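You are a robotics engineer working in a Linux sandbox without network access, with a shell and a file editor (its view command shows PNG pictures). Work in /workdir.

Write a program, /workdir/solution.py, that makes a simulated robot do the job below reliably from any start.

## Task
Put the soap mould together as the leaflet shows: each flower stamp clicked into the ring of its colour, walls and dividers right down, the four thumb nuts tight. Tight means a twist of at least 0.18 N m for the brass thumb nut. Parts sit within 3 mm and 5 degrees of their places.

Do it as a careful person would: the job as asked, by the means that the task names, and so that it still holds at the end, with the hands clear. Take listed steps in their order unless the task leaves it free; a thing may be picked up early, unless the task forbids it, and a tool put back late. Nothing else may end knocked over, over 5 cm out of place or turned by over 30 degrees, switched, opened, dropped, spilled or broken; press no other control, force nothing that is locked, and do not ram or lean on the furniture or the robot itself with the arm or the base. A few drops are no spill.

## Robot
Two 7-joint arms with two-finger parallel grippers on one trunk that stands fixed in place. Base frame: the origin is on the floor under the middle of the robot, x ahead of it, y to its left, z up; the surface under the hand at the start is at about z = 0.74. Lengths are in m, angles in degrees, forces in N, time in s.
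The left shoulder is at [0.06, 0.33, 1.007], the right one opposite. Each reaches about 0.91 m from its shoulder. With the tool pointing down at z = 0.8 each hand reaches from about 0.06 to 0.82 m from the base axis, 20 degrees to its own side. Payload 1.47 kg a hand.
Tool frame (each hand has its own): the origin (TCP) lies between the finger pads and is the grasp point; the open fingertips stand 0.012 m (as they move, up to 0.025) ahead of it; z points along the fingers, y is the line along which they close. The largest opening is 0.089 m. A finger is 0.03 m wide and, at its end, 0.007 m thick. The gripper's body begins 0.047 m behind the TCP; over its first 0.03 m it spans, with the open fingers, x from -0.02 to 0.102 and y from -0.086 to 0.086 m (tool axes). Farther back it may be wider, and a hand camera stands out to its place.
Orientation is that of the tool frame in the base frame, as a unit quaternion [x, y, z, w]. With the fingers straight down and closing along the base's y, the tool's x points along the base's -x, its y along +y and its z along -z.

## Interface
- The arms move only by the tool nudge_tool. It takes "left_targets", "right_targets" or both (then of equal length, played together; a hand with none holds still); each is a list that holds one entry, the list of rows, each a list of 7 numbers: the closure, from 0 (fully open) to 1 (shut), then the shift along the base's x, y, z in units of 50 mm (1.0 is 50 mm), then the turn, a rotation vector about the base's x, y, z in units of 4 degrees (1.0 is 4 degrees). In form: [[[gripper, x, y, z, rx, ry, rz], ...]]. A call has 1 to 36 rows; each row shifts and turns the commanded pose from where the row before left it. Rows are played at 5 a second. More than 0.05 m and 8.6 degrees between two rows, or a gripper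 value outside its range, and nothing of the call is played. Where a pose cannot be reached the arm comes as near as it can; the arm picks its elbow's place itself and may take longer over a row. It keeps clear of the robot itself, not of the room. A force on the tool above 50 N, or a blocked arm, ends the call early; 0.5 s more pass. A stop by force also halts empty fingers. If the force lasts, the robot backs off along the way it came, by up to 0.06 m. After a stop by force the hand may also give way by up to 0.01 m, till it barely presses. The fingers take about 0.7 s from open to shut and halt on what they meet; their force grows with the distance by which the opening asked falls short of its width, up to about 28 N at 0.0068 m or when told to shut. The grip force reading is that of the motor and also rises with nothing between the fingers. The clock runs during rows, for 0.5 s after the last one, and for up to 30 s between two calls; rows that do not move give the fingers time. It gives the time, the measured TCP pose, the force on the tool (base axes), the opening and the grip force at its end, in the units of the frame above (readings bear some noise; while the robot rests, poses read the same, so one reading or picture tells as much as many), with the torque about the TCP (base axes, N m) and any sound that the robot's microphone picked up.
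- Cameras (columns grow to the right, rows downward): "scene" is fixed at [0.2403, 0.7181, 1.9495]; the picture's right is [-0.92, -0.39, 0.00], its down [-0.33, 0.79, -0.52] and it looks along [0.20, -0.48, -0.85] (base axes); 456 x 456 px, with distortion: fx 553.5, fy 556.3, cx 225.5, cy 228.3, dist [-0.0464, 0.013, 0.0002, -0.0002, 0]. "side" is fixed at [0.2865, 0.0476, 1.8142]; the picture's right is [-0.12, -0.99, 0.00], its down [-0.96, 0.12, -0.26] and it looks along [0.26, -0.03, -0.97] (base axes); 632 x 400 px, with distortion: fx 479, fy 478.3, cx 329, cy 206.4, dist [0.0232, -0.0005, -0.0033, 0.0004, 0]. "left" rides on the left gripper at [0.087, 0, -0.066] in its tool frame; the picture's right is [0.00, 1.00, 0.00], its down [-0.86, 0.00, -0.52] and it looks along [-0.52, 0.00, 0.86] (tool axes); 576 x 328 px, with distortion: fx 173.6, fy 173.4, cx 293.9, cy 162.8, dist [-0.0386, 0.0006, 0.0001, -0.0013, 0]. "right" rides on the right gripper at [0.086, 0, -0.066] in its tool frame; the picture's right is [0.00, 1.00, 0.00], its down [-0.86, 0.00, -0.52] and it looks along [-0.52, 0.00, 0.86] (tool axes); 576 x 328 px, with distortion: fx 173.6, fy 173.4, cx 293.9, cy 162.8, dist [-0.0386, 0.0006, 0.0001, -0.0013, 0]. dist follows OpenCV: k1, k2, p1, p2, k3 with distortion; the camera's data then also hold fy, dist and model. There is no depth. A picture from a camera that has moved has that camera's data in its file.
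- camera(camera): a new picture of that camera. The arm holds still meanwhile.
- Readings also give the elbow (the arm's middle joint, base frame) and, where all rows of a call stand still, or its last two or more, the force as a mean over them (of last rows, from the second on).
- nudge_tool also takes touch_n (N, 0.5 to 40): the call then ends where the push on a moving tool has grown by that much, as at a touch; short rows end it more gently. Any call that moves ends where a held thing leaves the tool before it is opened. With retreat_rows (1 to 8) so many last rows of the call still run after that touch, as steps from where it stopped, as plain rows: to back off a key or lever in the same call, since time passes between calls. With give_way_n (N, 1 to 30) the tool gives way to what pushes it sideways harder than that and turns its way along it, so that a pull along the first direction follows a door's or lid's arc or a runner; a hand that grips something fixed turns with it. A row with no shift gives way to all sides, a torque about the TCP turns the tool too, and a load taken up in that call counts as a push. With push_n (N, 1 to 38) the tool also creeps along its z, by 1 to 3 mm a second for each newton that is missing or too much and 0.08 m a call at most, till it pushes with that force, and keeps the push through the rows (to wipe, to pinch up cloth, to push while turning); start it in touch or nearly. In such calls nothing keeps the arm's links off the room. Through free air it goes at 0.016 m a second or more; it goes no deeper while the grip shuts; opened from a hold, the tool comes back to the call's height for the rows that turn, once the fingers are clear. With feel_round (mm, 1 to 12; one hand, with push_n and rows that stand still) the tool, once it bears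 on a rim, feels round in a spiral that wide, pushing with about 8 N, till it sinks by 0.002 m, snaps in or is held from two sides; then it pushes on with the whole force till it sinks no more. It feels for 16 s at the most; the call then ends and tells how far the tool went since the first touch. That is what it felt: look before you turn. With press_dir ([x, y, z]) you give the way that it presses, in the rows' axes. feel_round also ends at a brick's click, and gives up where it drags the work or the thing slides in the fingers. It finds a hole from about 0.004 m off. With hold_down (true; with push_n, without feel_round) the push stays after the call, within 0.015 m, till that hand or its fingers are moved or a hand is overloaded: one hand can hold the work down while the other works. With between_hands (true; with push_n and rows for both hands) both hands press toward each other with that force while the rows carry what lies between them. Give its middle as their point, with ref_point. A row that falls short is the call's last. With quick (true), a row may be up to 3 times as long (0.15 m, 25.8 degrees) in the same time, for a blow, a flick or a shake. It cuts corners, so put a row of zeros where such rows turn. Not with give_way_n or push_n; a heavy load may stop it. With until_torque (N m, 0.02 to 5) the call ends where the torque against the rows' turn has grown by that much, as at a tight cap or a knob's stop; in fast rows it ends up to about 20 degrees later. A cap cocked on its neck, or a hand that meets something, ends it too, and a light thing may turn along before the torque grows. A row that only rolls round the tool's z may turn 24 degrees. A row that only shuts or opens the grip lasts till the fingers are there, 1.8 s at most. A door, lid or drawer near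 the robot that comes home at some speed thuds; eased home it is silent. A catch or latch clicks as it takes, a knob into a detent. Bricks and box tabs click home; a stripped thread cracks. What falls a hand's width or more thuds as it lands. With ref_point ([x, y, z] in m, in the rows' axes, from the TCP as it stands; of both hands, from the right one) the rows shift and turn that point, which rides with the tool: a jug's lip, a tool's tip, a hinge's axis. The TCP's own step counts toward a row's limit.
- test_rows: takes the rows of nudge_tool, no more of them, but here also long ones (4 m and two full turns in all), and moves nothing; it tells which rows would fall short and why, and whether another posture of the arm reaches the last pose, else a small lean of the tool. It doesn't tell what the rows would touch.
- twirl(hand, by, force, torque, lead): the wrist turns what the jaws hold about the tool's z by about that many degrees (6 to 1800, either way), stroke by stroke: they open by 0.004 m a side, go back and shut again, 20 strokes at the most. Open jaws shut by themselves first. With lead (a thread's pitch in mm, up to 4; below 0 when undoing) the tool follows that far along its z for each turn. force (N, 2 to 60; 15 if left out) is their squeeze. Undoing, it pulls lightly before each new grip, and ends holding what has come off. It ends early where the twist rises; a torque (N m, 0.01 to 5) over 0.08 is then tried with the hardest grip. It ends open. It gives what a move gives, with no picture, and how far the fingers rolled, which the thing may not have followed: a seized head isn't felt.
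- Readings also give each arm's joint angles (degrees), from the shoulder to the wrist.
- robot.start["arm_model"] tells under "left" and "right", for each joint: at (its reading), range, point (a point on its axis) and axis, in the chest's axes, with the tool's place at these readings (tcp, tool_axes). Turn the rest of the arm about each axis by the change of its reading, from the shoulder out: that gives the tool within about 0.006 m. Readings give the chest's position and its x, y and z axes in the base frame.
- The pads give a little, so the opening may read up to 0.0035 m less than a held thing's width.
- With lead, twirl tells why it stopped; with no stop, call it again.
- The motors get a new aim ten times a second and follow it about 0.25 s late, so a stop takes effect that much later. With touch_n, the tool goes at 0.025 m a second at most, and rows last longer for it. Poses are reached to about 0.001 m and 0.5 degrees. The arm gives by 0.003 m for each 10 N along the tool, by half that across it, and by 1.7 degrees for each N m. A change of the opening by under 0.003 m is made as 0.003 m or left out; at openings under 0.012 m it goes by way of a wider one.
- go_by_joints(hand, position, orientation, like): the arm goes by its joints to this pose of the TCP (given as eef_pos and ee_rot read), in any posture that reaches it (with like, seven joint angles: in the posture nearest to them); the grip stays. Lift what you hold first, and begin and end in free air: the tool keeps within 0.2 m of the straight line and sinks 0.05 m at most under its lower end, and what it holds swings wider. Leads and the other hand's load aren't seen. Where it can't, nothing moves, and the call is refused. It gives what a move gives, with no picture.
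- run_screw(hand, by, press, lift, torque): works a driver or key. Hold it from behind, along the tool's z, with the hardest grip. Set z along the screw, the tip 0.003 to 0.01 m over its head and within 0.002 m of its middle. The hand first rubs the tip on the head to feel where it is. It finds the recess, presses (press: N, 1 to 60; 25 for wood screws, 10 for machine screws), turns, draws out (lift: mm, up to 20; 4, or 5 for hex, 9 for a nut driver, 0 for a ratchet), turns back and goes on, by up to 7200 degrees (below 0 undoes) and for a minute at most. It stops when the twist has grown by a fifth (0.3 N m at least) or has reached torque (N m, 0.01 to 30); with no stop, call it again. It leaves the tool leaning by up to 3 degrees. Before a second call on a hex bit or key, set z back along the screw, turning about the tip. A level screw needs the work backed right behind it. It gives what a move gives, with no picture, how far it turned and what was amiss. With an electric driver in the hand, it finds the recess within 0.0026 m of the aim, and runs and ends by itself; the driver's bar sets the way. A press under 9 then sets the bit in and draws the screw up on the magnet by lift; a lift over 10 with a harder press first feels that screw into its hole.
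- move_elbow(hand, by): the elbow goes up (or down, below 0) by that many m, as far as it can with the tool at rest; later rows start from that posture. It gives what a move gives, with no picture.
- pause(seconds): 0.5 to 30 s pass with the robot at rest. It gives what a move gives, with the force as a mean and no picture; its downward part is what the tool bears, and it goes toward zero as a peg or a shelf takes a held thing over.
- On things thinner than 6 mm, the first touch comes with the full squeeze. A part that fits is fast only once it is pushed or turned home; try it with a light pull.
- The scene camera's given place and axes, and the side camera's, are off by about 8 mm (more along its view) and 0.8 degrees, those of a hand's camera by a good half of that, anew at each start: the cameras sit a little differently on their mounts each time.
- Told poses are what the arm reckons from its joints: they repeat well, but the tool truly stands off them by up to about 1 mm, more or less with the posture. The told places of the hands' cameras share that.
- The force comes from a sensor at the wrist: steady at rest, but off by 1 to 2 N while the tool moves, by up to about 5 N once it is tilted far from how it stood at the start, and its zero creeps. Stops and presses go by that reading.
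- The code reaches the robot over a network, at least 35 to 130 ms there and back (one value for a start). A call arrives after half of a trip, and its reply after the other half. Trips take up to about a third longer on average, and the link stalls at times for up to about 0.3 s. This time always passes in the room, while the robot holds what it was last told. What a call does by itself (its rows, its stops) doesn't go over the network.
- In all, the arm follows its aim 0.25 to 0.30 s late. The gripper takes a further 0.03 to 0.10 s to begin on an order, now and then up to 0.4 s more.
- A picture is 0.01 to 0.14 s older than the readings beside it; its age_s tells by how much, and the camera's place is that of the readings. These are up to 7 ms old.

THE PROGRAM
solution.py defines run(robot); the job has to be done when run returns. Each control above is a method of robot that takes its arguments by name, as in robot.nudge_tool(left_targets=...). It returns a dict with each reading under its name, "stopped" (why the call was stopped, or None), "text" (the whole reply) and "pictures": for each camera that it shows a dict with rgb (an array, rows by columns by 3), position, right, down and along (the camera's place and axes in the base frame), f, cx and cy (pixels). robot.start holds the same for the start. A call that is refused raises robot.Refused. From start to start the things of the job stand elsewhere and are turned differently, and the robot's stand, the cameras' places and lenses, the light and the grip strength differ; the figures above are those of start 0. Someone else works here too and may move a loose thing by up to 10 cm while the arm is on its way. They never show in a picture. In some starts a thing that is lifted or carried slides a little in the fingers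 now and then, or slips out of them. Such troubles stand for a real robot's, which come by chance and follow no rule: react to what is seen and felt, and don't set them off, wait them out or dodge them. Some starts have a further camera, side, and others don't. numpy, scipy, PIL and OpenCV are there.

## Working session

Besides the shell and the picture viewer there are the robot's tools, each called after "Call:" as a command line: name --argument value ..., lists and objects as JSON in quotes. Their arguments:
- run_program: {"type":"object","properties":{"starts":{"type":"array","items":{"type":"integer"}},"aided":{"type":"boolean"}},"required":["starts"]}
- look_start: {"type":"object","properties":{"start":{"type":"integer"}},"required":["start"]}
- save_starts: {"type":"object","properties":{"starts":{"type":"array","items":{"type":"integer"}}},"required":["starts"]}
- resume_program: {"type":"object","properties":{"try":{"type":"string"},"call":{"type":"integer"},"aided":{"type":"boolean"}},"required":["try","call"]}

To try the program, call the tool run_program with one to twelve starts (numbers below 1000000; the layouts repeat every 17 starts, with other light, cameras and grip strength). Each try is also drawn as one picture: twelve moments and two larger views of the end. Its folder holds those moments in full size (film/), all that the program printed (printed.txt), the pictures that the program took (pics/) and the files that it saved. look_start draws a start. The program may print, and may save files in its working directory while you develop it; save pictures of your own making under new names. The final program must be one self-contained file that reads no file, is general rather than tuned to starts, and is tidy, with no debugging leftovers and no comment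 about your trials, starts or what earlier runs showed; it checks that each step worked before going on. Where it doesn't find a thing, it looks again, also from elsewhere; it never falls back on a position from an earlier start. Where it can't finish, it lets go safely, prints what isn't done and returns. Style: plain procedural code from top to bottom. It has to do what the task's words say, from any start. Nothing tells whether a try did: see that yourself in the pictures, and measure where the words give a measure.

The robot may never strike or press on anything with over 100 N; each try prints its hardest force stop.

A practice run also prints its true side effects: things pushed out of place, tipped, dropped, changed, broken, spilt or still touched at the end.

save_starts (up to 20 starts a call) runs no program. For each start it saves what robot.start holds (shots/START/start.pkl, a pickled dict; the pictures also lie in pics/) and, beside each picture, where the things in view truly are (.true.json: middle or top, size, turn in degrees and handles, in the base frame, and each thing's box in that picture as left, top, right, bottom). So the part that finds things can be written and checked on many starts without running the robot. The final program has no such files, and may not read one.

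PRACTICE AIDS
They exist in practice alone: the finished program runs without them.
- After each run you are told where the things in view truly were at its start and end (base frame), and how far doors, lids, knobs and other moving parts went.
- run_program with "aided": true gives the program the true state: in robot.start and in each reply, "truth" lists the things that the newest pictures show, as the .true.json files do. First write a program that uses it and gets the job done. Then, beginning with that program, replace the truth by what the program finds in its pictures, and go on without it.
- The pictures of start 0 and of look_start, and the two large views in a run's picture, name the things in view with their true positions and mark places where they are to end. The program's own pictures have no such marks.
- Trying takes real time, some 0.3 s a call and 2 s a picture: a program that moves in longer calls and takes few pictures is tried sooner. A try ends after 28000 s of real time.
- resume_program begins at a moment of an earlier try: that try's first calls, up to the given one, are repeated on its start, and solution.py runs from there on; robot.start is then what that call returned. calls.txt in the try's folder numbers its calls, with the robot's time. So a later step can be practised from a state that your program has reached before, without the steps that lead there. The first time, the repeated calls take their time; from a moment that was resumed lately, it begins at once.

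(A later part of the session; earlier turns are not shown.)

```bash
cd /workdir && ls runs/018_start34 runs/018_start34/film | head -60; ls /tmp/world*.pkl; cat runs/018_start34/printed.txt | cut -c1-220 | head -120
```

```text
runs/018_start34:
calls.txt
film
film.png
pics
printed.txt
solution.py
state120.pkl
state131.pkl
state169.pkl
state205.pkl
state244.pkl
state281.pkl
state323.pkl
state357.pkl
state365.pkl
state388.pkl
state41.pkl
state426.pkl
state469.pkl
state508.pkl
state543.pkl
state592.pkl
state64.pkl
state703.pkl
state734.pkl
state846.pkl
state88.pkl
state98.pkl

runs/018_start34/film:
00_0s.png
01_40s.png
02_89s.png
03_142s.png
04_210s.png
05_316s.png
06_434s.png
07_600s.png
08_829s.png
09_970s.png
10_1135s.png
11_1261s.png
/tmp/world0.pkl
/tmp/world1.pkl
/tmp/world10.pkl
/tmp/world13.pkl
/tmp/world14.pkl
/tmp/world15.pkl
/tmp/world16.pkl
/tmp/world2.pkl
/tmp/world3.pkl
/tmp/world4.pkl
/tmp/world5.pkl
/tmp/world6.pkl
/tmp/world7.pkl
/tmp/world8.pkl
/tmp/world9.pkl
#32 t76 calibrate right 0.90 [ 0.5  1.6 -3.  -0.   0.2  0. ] (648.7 34.7 760.0 y-1.2)
#41 t104 calibrate left 0.90 [-2.1 -1.2  9.9  0.4  0.   0.1] (648.9 34.7 760.0 y-1.2)
#41 t104 survey cpu24 ['orange', 'purple', 'green'] board 649,35,-1; side wall 553,318,-78; side wall 444,236,-87; end wall 730,-140,9; end wall 703,-184,5; bar 706,-364,7; bar 755,-267,8; cross divider 719,319,99; cross
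#41 t104 == SHIFT side wall left (444.5 235.9 739.6 y-86.5) -> (440.0 340.0 740.0 y-86.5) grip (0.0 0.0 47.0 y-0.0) tilt0
#44 t131    measure side wall [ 0.1  0.9  0.4 -0.1] 1.00/158 0.76/173
#46 t134    measure side wall [-0.2  0.   0.3 -0. ] 0.99/264 0.76/279
#61 t152    bear 4 floor777.0 end (440.8 339.5 787.5 y-86.9) side1.2 n13 793.7:0 792.7:0 790.9:0 789.2:-0 787.5:1 787.2:4 787.1:4 787.0:6 787.5:0
#64 t154    measure side wall [-0.7  0.6  0.1 -0.4] 1.00/162 0.79/167
#64 t154 == SHIFT nut left (462.7 21.8 739.8 y0.0) -> (440.0 -140.0 740.0 y0.0) grip (0.0 0.0 29.0 y15.0) tilt0
#69 t168    measure nut [0. 0. 0. 0.] 1.00/41
#71 t170    measure nut [ 0.   0.2 -0.1 -0. ] 1.00/70
#85 t186    bear 4 floor759.0 end (440.6 -139.3 768.9 y15.4) side1.7 n12 777.0:0 775.8:-0 774.5:0 772.7:-0 771.1:-0 769.5:-0 768.8:2 768.8:5 768.9:1
#88 t189    measure nut [1.2 1.2 0.1 0. ] 1.00/41
#88 t189 == BOARD (648.9 34.7 760.0 y-1.2) -> (538.9 64.7 760.0 y-1.2)
#91 t196    mould [-0.2 -0.   0.3 -0. ] 0.96
#93 t199    mould [-0.   0.1 -0.2 -0.1] 0.93
#98 t210    mould [-0.7  0.2  0.1  0.3] 0.15
#98 t210 TROUBLE the board did not follow the hand ['assemble', 'bring_board', 'shift_board']
Looking again: the board did not follow the hand.
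#120 t258    mould [ 5.  -0.2 -0.3  4.5] 0.85
#120 t258    mould [ 0.1  0.   0.  -0. ] 0.85
#120 t258    mould [-0.3 -0.9 -1.2 -0.6] 0.24
#120 t258 survey cpu20 ['orange', 'purple', 'green'] board 548,65,10; side wall 553,318,-78; side wall 441,340,-87; end wall 730,-140,9; end wall 703,-185,5; bar 706,-365,7; bar 755,-267,8; cross divider 719,319,99; long
#120 t258 == BOARD (547.7 65.3 760.0 y10.3) -> (527.7 65.3 760.0 y10.3)
#124 t292    mould [-0.1  0.5 -0.1  0.1] 0.92
#126 t295    mould [-0.1 -0.   0.5 -0. ] 0.90
#131 t302    mould [ 0.8 -0.9  0.1 -1.6] 0.92
#131 t302    board at (532.6 66.7 760.0 y9.1)
#131 t302 == FIT stamp green right (451.2 -303.1 740.0 y-0.0) -> (593.3 35.9 760.0 y-5.9) grip (0.0 0.0 26.5 y-165.0) o58
#136 t316    measure stamp [ 0.1 -0.2 -0.   0. ] 0.98/41
#138 t319    measure stamp [ 0.2  0.   0.3 -0. ] 0.93/84
#141 t327    mould [-0.2 -0.3  0.5 -0.1] 0.91 | stamp [ 1.   0.2  0.5  0.   0.1 -0. ] 0.86/28
#146 t332    mould [ 0.1 -0.4 -0.   0. ] 0.91 | stamp [ 0.5 -0.4  0.2 -0.   0.1 -0. ] 0.86/28
#155 t340    bear 10 floor781.3 end (592.4 35.4 788.6 y-171.1) side1.5 n9 796.5:0 792.2:-0 788.2:0 788.0:4 787.9:8 787.9:9 787.9:10 787.9:11 788.6:0
#166 t350    ! nudge_tool (592.1 35.4 798.1 y-171.5) o0.0 heard: snap
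#167 t352    bear 43 floor792.7 end (592.3 35.3 798.3 y-171.4) side3.7 n9 805.7:0 801.5:0 799.2:2 799.1:8 799.0:12 798.8:16 798.6:18 798.1:24 798.3:2
#169 t353    mould [ 0.   0.2 -0.3 -0.1] 0.90 | stamp [-0.8 -0.  -1.3 -0.  -0.  -0. ] 0.97/37
#169 t353 == FIT stamp purple right (458.9 -215.9 739.8 y0.0) -> (538.9 26.6 760.2 y-6.0) grip (0.0 0.0 26.5 y-165.0) o58
#172 t359    measure stamp [-0.4  0.3  0.  -0. ] 0.90/41
#174 t362    measure stamp [ 0.1  0.1  0.4 -0. ] 0.90/82
#177 t369    mould [-0.2  0.1 -0.   0. ] 0.93 | stamp [ 0.4 -0.3  1.   0.  -0.  -0. ] 0.85/20
#182 t374    mould [ 0.2 -0.  -0.  -0. ] 0.92 | stamp [ 0.1 -0.  -0.2  0.  -0.  -0. ] 0.90/20
#191 t381    bear 10 floor780.8 end (538.6 27.1 787.0 y-171.1) side3.2 n9 794.9:-0 790.8:-0 787.2:-0 786.9:7 786.9:6 786.9:8 786.8:10 786.8:12 787.0:0
#202 t392    ! nudge_tool (538.2 26.7 798.0 y-171.0) o0.0 heard: snap
#203 t393    bear 43 floor792.3 end (537.8 26.3 798.3 y-170.9) side4.1 n9 805.9:0 802.1:0 799.3:2 799.2:9 799.1:13 799.0:18 798.8:23 798.0:26 798.3:1
#205 t395    mould [-0.  -0.2 -0.1 -0. ] 0.91 | stamp [-0.6 -0.4 -1.1 -0.   0.   0. ] 0.95/37
#205 t395 == FIT stamp orange right (461.3 -87.1 739.6 y-0.0) -> (484.7 18.0 760.1 y84.0) grip (0.0 0.0 26.5 y105.0) o58
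#208 t401    measure stamp [-0.5  0.8 -0.  -0. ] 1.00/41
#210 t404    measure stamp [-0.  0.  0. -0.] 0.98/61
#213 t412    mould [-0.3 -0.   0.5 -0. ] 0.92 | stamp [-0.2 -0.4 -0.   0.1 -0.   0. ] 0.90/40
#218 t417    mould [ 0.  -0.1 -0.3  0. ] 0.90 | stamp [-0.2  0.2 -0.8  0.1 -0.   0. ] 0.90/42
#223 t422    mould [ 0.2  0.4 -0.1  0. ] 0.92 | stamp [ 0.3  0.1 -0.2  0.1 -0.   0. ] 0.93/40
#232 t430    bear 10 floor782.7 end (484.2 18.4 788.1 y-170.9) side2.0 n9 797.7:0 793.5:0 789.1:-0 787.9:4 787.8:8 787.8:9 787.8:10 787.7:12 788.1:1
#241 t439    ! nudge_tool (484.4 18.7 798.1 y-171.0) o0.0 heard: snap
#242 t440    bear 43 floor792.4 end (484.5 18.7 798.2 y-171.1) side3.8 n7 805.7:0 802.2:0 799.0:2 798.8:10 798.7:14 798.1:19 798.2:1
#244 t442    mould [-0.3 -0.  -0.2 -0. ] 0.92 | stamp [-0.2  0.7 -0.6 -0.  -0.  -0. ] 0.87/38
#244 t442 == FIT stamp green right (537.3 -216.1 740.2 y0.0) -> (580.6 114.3 759.9 y-6.0) grip (0.0 0.0 26.5 y-165.0) o58
#247 t448    measure stamp [-0.5 -0.  -0.1 -0. ] 0.83/41
#249 t451    measure stamp [0.1 0.1 0.3 0. ] 0.76/83
#252 t458    mould [ 0.4 -0.3  0.8  0.1] 0.96 | stamp [ 0.6 -0.2  1.  -0.  -0.  -0. ] 0.87/31
#257 t463    mould [-0.3 -0.  -0.3  0. ] 0.88 | stamp [-0.2 -0.1 -0.4 -0.  -0.1  0. ] 0.92/26
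#267 t472    bear 10 floor781.2 end (580.8 115.0 788.0 y-170.9) side2.0 n10 792.2:-0 788.1:0 787.6:4 787.6:7 787.6:8 787.5:10 787.5:10 787.5:11 788.0:-0
#278 t482    ! nudge_tool (581.3 114.6 798.4 y-170.9) o0.0 heard: snap
#279 t483    bear 43 floor792.6 end (581.2 114.6 798.6 y-170.9) side1.5 n9 806.7:0 802.4:0 799.6:1 799.1:6 799.0:10 798.8:13 798.6:18 798.4:21 798.6:1
#281 t485    mould [ 0.4  0.3 -0.4 -0.1] 0.91 | stamp [-0.6  0.2 -1.7 -0.  -0.  -0. ] 0.75/32
#281 t485 == FIT stamp purple right (603.9 -141.3 739.4 y0.0) -> (526.6 105.8 759.9 y24.0) grip (0.0 0.0 26.5 y165.0) o58
#285 t492    measure stamp [-0.7  0.4  0.1  0. ] 0.78/41
#287 t495    measure stamp [-0.1  0.2  0.1 -0. ] 0.84/63
#290 t502    mould [-0.3  0.   0.3  0. ] 0.92 | stamp [ 0.5 -0.7  1.5 -0.1  0.   0. ] 0.86/28
#295 t507    mould [-0.  -0.2 -0.1 -0. ] 0.90 | stamp [ 0.2  0.4 -0.2  0.   0.1 -0. ] 0.92/25
#300 t512    mould [ 0.3  0.2  0.1 -0. ] 0.89 | stamp [ 0.1 -0.3  0.   0.   0.  -0. ] 0.88/25
#309 t520    bear 10 floor780.3 end (525.7 105.9 787.0 y-171.2) side2.5 n9 795.5:-0 791.5:0 787.4:0 786.8:5 786.8:6 786.8:9 786.8:10 786.7:11 787.0:0
#320 t530    ! nudge_tool (525.6 105.5 798.2 y-171.2) o0.0 heard: snap
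#321 t531    bear 43 floor792.4 end (525.7 105.6 798.3 y-171.0) side3.7 n9 805.3:0 801.2:-0 799.2:2 799.0:8 798.9:12 798.8:16 798.6:21 798.2:24 798.3:1
#323 t533    mould [ 0.  -0.1 -0.2  0. ] 0.90 | stamp [-0.9  0.1 -1.5 -0.  -0.   0. ] 0.94/31
#323 t533 == FIT stamp orange right (614.8 -237.6 739.4 y-0.0) -> (472.3 97.1 759.9 y-81.0) grip (0.0 0.0 26.5 y-90.0) o58
#326 t540    measure stamp [ 0.3 -0.1  0.1  0. ] 0.97/38
#328 t543    measure stamp [-0.   0.2  0.4  0. ] 0.99/68
#331 t550    mould [-0.1 -0.2  0.2 -0. ] 0.89 | stamp [ 0.2  0.3 -0.1 -0.  -0.  -0. ] 0.84/43
#336 t555    mould [ 0.1  0.2 -0.2 -0. ] 0.86 | stamp [ 0.2 -0.3 -0.5  0.1 -0.   0. ] 0.86/42
#345 t563    bear 10 floor782.0 end (472.2 97.4 788.1 y-170.5) side1.6 n9 797.2:0 793.3:0 789.5:0 788.0:4 787.9:7 787.9:9 787.9:10 787.9:11 788.1:1
#354 t572    ! nudge_tool (472.0 97.1 798.2 y-170.5) o0.0 heard: snap
#355 t573    bear 43 floor792.1 end (472.1 97.1 798.3 y-170.5) side1.5 n7 805.4:0 801.4:0 799.3:4 799.2:7 799.0:12 798.2:16 798.3:1
#357 t575    mould [ 0.   0.1  0.1 -0. ] 0.91 | stamp [-0.3 -0.7 -0.2 -0.  -0.   0. ] 0.84/38
#357 t575 == FIT side wall white left (440.9 340.2 739.9 y-86.9) -> (519.3 152.7 760.1 y-171.0) grip (0.0 0.0 47.0 y-0.0) o42
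#361 t585    measure side wall [-0.1  0.6  0.1 -0. ] 1.00/154 0.78/161
#363 t588    measure side wall [-0.   0.   0.1 -0. ] 0.98/256 0.76/266
#365 t591    ! nudge_tool (441.6 340.1 861.1 y-86.7) o0.0 stopped in row 5 (left hand): the held thing left the tool; the commanded pose is now the measured one
#365 t591 TROUBLE the left arm did not get to its place (stopped in row 5 (left hand): the held thing left the tool; the commanded pose is now the measured one) ['fit_part', 'insert', 'line_up', 'travel', 'move']
#365 t591    NOT HELD o0.0
Looking again: the left arm did not get to its place (stopped in row 5 (left hand): the held thing left the tool; the commanded pose is now the measured one).
#388 t635    mould [ 0.1  0.  -0.2  0. ] 0.75
#388 t635    mould [ 0.1  0.  -0.2  0. ] 0.75
#388 t635    mould [ 0.  -0.1 -0.8 -0.2] 0.20
#388 t635 survey cpu23 ['orange', 'purple', 'green'] board 533,66,9; stamp 472,97,-81; stamp 484,18,84; stamp 526,106,24; stamp 538,27,-6; stamp 593,36,-6; stamp 580,115,-6; side wall 443,337,-87; side wall 553,318,-78; 
#388 t635 == FIT side wall white left (443.0 336.8 739.9 y-86.9) -> (519.2 152.9 759.8 y-171.0) grip (0.0 0.0 47.0 y-0.0) o42
#392 t667    measure side wall [ 0.3  0.4  0.2 -0.1] 1.00/145 0.77/154
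#394 t670    measure side wall [-0.1  0.1  0.1 -0. ] 0.98/245 0.74/260
#397 t677    mould [ 0.2 -0.4 -0.3  0. ] 0.85 | side wall [ 0.4  0.4 -0.5 -0.1  0.1 -0. ] 0.98/56
#402 t682    mould [ 0.2 -0.2  0.1  0. ] 0.86 | side wall [-0.1 -0.1 -0.1  0.   0.   0. ] 0.95/56
#423 t700    bear 10 floor802.2 end (520.5 152.9 807.6 y-170.9) side2.7 n21 827.3:-0 823.6:-0 819.1:-0 815.4:-0 811.1:-0 807.7:1 807.6:9 807.6:11 807.6:3
#426 t703    mould [-0.1  0.2  0.3 -0. ] 0.86 | side wall [-0.1  0.2  0.3  0.  -0.2 -0.1] 0.99/138
#426 t703 == FIT side wall white left (552.8 318.2 740.0 y-78.1) -> (546.8 -20.2 760.0 y9.0) grip (0.0 0.0 47.0 y180.0) o42
#429 t709    measure side wall [ 0.  -0.1  0.1 -0. ] 1.00/170 0.82/159
#431 t712    measure side wall [ 0.  -0.1 -0.  -0. ] 0.99/263 0.76/249
#434 t719    mould [ 0.   0.3 -0.1 -0.1] 0.88 | side wall [ 0.9 -0.6  0.9  0.1 -0.2 -0.1] 0.98/56
#439 t724    mould [-0.2 -0.   0.1  0. ] 0.88 | side wall [-0.1  0.1  0.2 -0.  -0.1  0. ] 0.94/48
#444 t730    mould [-0.  -0.3  0.2 -0. ] 0.89 | side wall [-0.1 -0.3 -0.   0.  -0.  -0. ] 0.98/48
#466 t748    bear 10 floor801.1 end (545.8 -20.4 806.7 y-170.9) side2.1 n22 822.6:0 818.2:0 814.4:0 810.6:0 806.8:2 806.3:5 806.3:8 805.9:11 806.7:1
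#469 t751    mould [ 0.   0.1 -0.1 -0.1] 0.86 | side wall [-0.1 -0.5 -0.1 -0.   0.1  0.2] 0.99/141
#469 t751 == FIT end wall blue right (702.3 -184.5 739.4 y5.3) -> (447.1 52.8 760.1 y-81.2) grip (0.0 0.0 47.0 y180.0) o24
#473 t762    measure end wall [-0.6 -0.1  0.  -0.1] 0.98/114 0.93/107
#475 t766    measure end wall [ 0.1 -0.2  0.6  0. ] 0.99/211 0.93/204
#478 t773    mould [-0.   0.7 -0.5  0.1] 0.89 | end wall [ 0.9 -0.6  0.6  0.1 -0.2 -0. ] 0.98/57
#483 t778    mould [ 0.1 -0.2  0.4 -0. ] 0.87 | end wall [ 0.1 -0.   0.   0.   0.1  0. ] 0.98/57
#488 t784    mould [-0.1 -0.1  0.   0. ] 0.87 | end wall [-0.   0.  -0.  -0.   0.1 -0. ] 0.98/56
#505 t798    bear 10 floor801.5 end (447.4 53.9 806.6 y98.9) side4.9 n17 821.3:0 817.8:0 813.8:0 810.0:0 806.7:1 806.6:8 806.6:8 806.6:11 806.6:2
#508 t801    mould [ 0.1  0.1  0.4 -0.1] 0.84 | end wall [-1.   0.5 -0.7 -0.  -0.5 -0.1] 0.97/106
#508 t801 == FIT end wall blue right (729.9 -139.7 739.5 y8.9) -> (619.0 80.2 760.4 y98.9) grip (0.0 0.0 47.0 y180.0) o36
#511 t808    measure end wall [-0.9 -0.3  0.   0. ] 1.00/110 0.93/109
```

View /workdir/start0/pics/000_side.png

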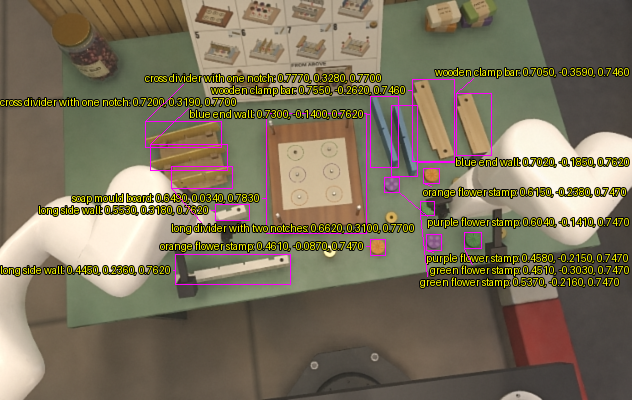

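```bash
cd /workdir && cat runs/018_start34/printed.txt | cut -c1-200 | sed -n 121,200p; grep -h "left the tool" runs/018_*/printed.txt | grep '!' | cut -c1-120; cat runs/018_start34/calls.txt | sed -n 355,368p | cut -c1-200
```

```text
#513 t811    measure end wall [ 0.  -0.   0.5 -0. ] 0.97/225 0.92/222
#516 t819    mould [0.7 0.3 0.1 0.2] 0.78 | end wall [ 0.9 -0.6  0.8  0.1 -0.3 -0. ] 1.00/62
#521 t824    mould [-0.2 -0.1 -0.2 -0. ] 0.78 | end wall [-0.   0.2 -0.2 -0.  -0.   0. ] 1.00/62
#540 t840    bear 10 floor801.7 end (618.8 80.3 807.0 y-81.1) side1.8 n19 814.1:-0 810.3:-0 806.8:-0 806.8:6 806.8:8 806.9:8 806.9:10 806.9:11 807.0:-0
#543 t844    mould [-0.  -0.  -0.1  0.1] 0.77 | end wall [-0.4 -0.2 -0.1 -0.   0.9  0.1] 0.95/79
#543 t844 == FIT long divider yellow left (661.6 313.0 747.9 y98.8) -> (533.4 67.0 760.2 y9.1) grip (0.0 0.0 50.0 y180.0) o27
#547 t856    measure long divider [-0.8 -0.6  0.   0. ] 0.89/94
#549 t859    measure long divider [ 0.  -0.1  0.2 -0. ] 0.82/174
#552 t866    mould [-0.1 -0.1  0.7 -0.1] 0.82 | long divider [ 0.2 -0.3  0.1  0.   0.1 -0.1] 0.84/19
#557 t872    mould [ 0.1  0.  -0.3 -0. ] 0.80 | long divider [ 0.  -0.1  0.   0.   0.1  0.1] 0.83/18
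#562 t877    mould [ 0.2  0.1  0.3 -0. ] 0.78 | long divider [-1.2  0.  -0.1 -0.  -0.6 -0.1] 0.94/17
#567 t882    mould [-0.4 -0.2 -0.2  0.1] 0.84 | long divider [-0.7 -0.1  0.1  0.  -0.3  0. ] 1.00/17
#572 t888    mould [-0.   0.3 -0.1 -0. ] 0.85 | long divider [ 0.1  0.3 -0.3 -0.   0.1  0.1] 1.00/17
#589 t902    bear 10 floor805.7 end (536.0 68.1 810.6 y-170.9) side1.8 n17 825.3:-0 821.3:0 817.4:-0 813.8:-0 810.8:2 810.7:7 810.7:8 810.7:11 810.6:0
#592 t905    mould [-0.1 -0.3 -0.   0. ] 0.87 | long divider [ 0.4 -0.1  1.4  0.   0.   0.1] 0.90/41
#592 t905 == FIT cross divider yellow left (719.4 319.4 747.4 y98.9) -> (560.4 71.0 760.6 y99.0) grip (25.0 -0.0 50.0 y180.0) o27
#595 t912    measure cross divider [-0.1 -0.3  0.2 -0.2] 0.96/85
#597 t915    measure cross divider [ 0.  -0.1  0.6 -0. ] 0.89/161
#600 t922    mould [ 0.2  1.  -0.1  0.1] 0.79 | cross divider [ 0.4 -0.3  0.6  0.1  0.1  0. ] 0.93/30
#605 t927    mould [-0.1 -0.3  0.1 -0. ] 0.77 | cross divider [ 2.3  0.3  0.8  0.2 -1.6  0.2] 1.00/30
#610 t932    mould [-0.2 -0.2 -0.  -0. ] 0.81 | cross divider [ 2.2  0.4  0.6  0.1 -1.6  0.2] 0.93/28
#615 t938    mould [0.3 0.2 0.  0. ] 0.82 | cross divider [ 1.8 -0.   0.8  0.1 -0.9 -0. ] 0.83/29
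#620 t943    mould [ 0.   0.3 -0.   0. ] 0.82 | cross divider [ 1.8 -0.   0.9  0.2 -0.7  0.1] 0.80/30
#625 t949    mould [-0.2 -0.2  0.  -0. ] 0.76 | cross divider [ 2.6 -0.  -0.2 -0.  -1.8  0.2] 0.83/30
#646 t968    bear 10 floor799.5 end (554.5 95.4 826.6 y-81.4) side2.3 n17 835.0:5 832.6:6 830.3:5 829.3:6 827.8:6 827.4:7 827.2:9 827.1:12 826.6:0
#653 t974    bear 20 floor799.5 end (554.9 95.5 826.2 y-81.2) side2.0 n7 826.4:5 826.3:10 826.0:15 826.0:17 825.8:18 825.4:20 826.2:-0
#656 t978    mould [-0.1 -0.   0.  -0. ] 0.75 | cross divider [ 0.1  0.2  0.9  0.2 -0.2  0.3] 0.55/33
#660 t982    mould [-0.1 -0.2 -0.1  0. ] 0.76 | cross divider [ 2.4  0.2  2.3  0.2 -1.   0.2] 0.69/39
#665 t988    mould [ 0.   0.1  0.1 -0. ] 0.71 | cross divider [ 1.5  0.3  1.2  0.2  0.4 -0. ] 0.68/34
#670 t993    mould [-0.1 -0.1 -0.2 -0. ] 0.64 | cross divider [ 2.   0.5  1.6  0.1  0.1 -0. ] 0.76/33
#675 t999    mould [ 0.3 -0.1  0.1 -0. ] 0.68 | cross divider [ 1.5  0.   3.3  0.3  0.4 -0.1] 0.74/35
#680 t1004    mould [0.3 0.1 0.3 0. ] 0.68 | cross divider [ 1.4 -0.4 -1.6 -0.3 -0.7  0.1] 0.72/36
#693 t1017    bear 10 floor791.8 end (559.2 83.0 829.3 y-82.0) side1.6 n9 843.3:-0 839.6:0 835.2:-0 831.8:0 829.6:3 829.5:6 829.4:9 829.3:10 829.3:0
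#700 t1023    bear 20 floor791.8 end (558.0 83.9 828.8 y-82.0) side3.7 n7 829.2:7 829.1:13 828.9:14 828.7:18 828.7:20 828.6:22 828.8:1
#703 t1027    mould [-0.2 -0.2 -0.1 -0. ] 0.69 | cross divider [ 1.4  0.2  1.3  0.4 -1.3  0.5] 0.40/67
#703 t1027 TROUBLE the cross divider has slipped in the fingers ['advance', 'fit_part', 'insert', 'line_up', 'measure_load']
#709 t1037    bear 4 floor774.1 end (721.9 329.3 809.2 y-82.3) side2.3 n4 809.2:2 809.2:4 809.2:5 809.2:-0
Looking again: the cross divider has slipped in the fingers.
#734 t1085    mould [-0.1  0.1 -0.7 -0. ] 0.80
#734 t1085 survey cpu19 ['orange', 'purple', 'green'] board 533,67,9; stamp 472,98,-81; stamp 485,18,84; stamp 526,106,24; stamp 539,27,-6; stamp 593,36,-6; stamp 580,115,-6; side wall 520,153,-171; s
#734 t1085 == FIT cross divider yellow left (776.9 328.7 747.4 y98.8) -> (560.4 70.9 760.0 y99.0) grip (25.0 -0.0 50.0 y180.0) o27
#738 t1114    measure cross divider [-0.7  0.2  0.1 -0.1] 0.96/94
#740 t1117    measure cross divider [ 0.5 -0.1  0.3 -0. ] 0.90/166
#743 t1124    mould [0.3 0.8 0.5 0.1] 0.68 | cross divider [ 3.9 -0.4  0.5  0.  -2.1  0.1] 0.90/30
#746 t1127    mould [-0.1 -0.   0.1  0. ] 0.68 | cross divider [ 1.7 -0.   0.5  0.  -1.1  0.1] 0.93/30
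#751 t1132    mould [ 0.2 -0.1  0.   0. ] 0.70 | cross divider [ 1.4  0.1  0.5  0.1 -0.9  0.1] 0.90/29
#756 t1137    mould [-0.1 -0.2 -0.2  0. ] 0.71 | cross divider [ 2.2 -0.2  0.  -0.1 -1.6  0.2] 0.82/33
#761 t1143    mould [ 0.   0.2 -0.  -0. ] 0.72 | cross divider [ 2.   0.2  1.4  0.2 -0.9  0.2] 0.88/33
#766 t1148    mould [ 0.1 -0.   0.2  0. ] 0.72 | cross divider [ 1.   0.3  1.6  0.3 -0.3 -0. ] 0.91/33
#787 t1168    bear 10 floor798.8 end (555.2 94.4 825.9 y-81.5) side2.3 n17 833.6:6 831.3:5 829.9:6 828.0:6 827.2:7 826.0:7 826.0:9 825.9:10 825.9:0
#794 t1174    bear 20 floor798.8 end (556.1 96.3 825.1 y-81.3) side2.3 n7 825.9:5 825.6:10 825.2:15 825.0:19 824.6:19 824.3:21 825.1:-0
#797 t1178    mould [-0.5 -0.  -0.2 -0. ] 0.72 | cross divider [ 2.3 -0.4 -2.6 -0.4 -0.1  0.1] 0.64/72
#802 t1183    mould [-0.1  0.1 -0.4  0. ] 0.71 | cross divider [ 2.6  0.2 -1.8 -0.5 -2.2 -0.4] 0.69/75
#807 t1189    mould [ 0.1 -0.1  0.3 -0. ] 0.70 | cross divider [ 1.2  0.3 -0.7 -0.3 -1.2 -0.5] 0.68/72
#809 t1190    mould [ 0.1  0.  -0.   0. ] 0.70 | cross divider [ 2.4 -0.1  0.3 -0.3 -1.5 -0.3] 0.64/70
#814 t1196    mould [-0.2 -0.2 -0.4  0. ] 0.68 | cross divider [ 2.5  0.  -1.1 -0.4 -1.8 -0.3] 0.55/49
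#819 t1201    mould [ 0.1  0.1  0.5 -0. ] 0.69 | cross divider [ 1.6  0.2 -0.3  0.1 -1.1  0.2] 0.58/48
#836 t1218    bear 10 floor802.7 end (559.6 85.4 828.2 y-80.2) side2.6 n13 839.4:0 835.3:0 831.0:0 829.0:5 828.2:6 828.2:9 828.2:9 828.2:11 828.2:3
#843 t1224    bear 20 floor802.7 end (559.0 85.9 828.0 y-80.2) side2.5 n7 828.1:7 828.1:13 828.1:15 827.9:19 828.0:20 827.9:22 828.0:0
#846 t1228    mould [ 0.3  0.3  0.1 -0. ] 0.73 | cross divider [ 0.5 -0.1 -0.8 -0.1 -0.6 -0.2] 0.40/50
#846 t1228 TROUBLE the cross divider has slipped in the fingers ['advance', 'fit_part', 'insert', 'line_up', 'measure_load']
#868 t1251    bear 4 floor785.1 end (778.7 335.0 794.0 y-81.3) side2.8 n20 803.3:3 802.7:4 799.1:-1 794.4:-2 794.3:2 794.3:3 794.3:4 794.0:7 794.0:0
Not finished: the cross divider has slipped in the fingers. Still to be fitted: 2 x cross divider, 2 x bar, 4 x nut.
#365 t591    ! nudge_tool (441.6 340.1 861.1 y-86.7) o0.0 stopped in row 5 (left hand): the held thing left the tool; th
#420 t612    ! nudge_tool (603.5 -271.1 887.7 y157.9) o0.0 stopped in row 6 (right hand): the held thing left the tool; 
#450 t698    ! nudge_tool (580.2 -125.8 895.0 y164.3) o0.0 heard: thud / stopped in row 12 (right hand): the held thing 
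#145 t275    ! nudge_tool (501.4 241.4 838.6 y44.6) o0.0 stopped in row 4 (left hand): the held thing left the tool; the
#119 t235    ! nudge_tool (553.6 107.2 785.4 y-95.6) o7.7 stopped in row 33 (left hand): the held thing left the tool; t
#266 t560    ! nudge_tool (466.0 95.7 808.6 y-158.2) o1.5 stopped in row 24 (right hand): the held thing left the tool; 
355 573.1 s nudge_tool
356 574.7 s nudge_tool
357 574.8 s camera
358 580.1 s nudge_tool
359 581.5 s nudge_tool
360 584.7 s nudge_tool
361 584.8 s camera
362 588.0 s nudge_tool
363 588.1 s camera
364 589.6 s nudge_tool
365 591.0 s nudge_tool
366 592.2 s nudge_tool
367 593.4 s nudge_tool
368 596.4 s nudge_tool
```

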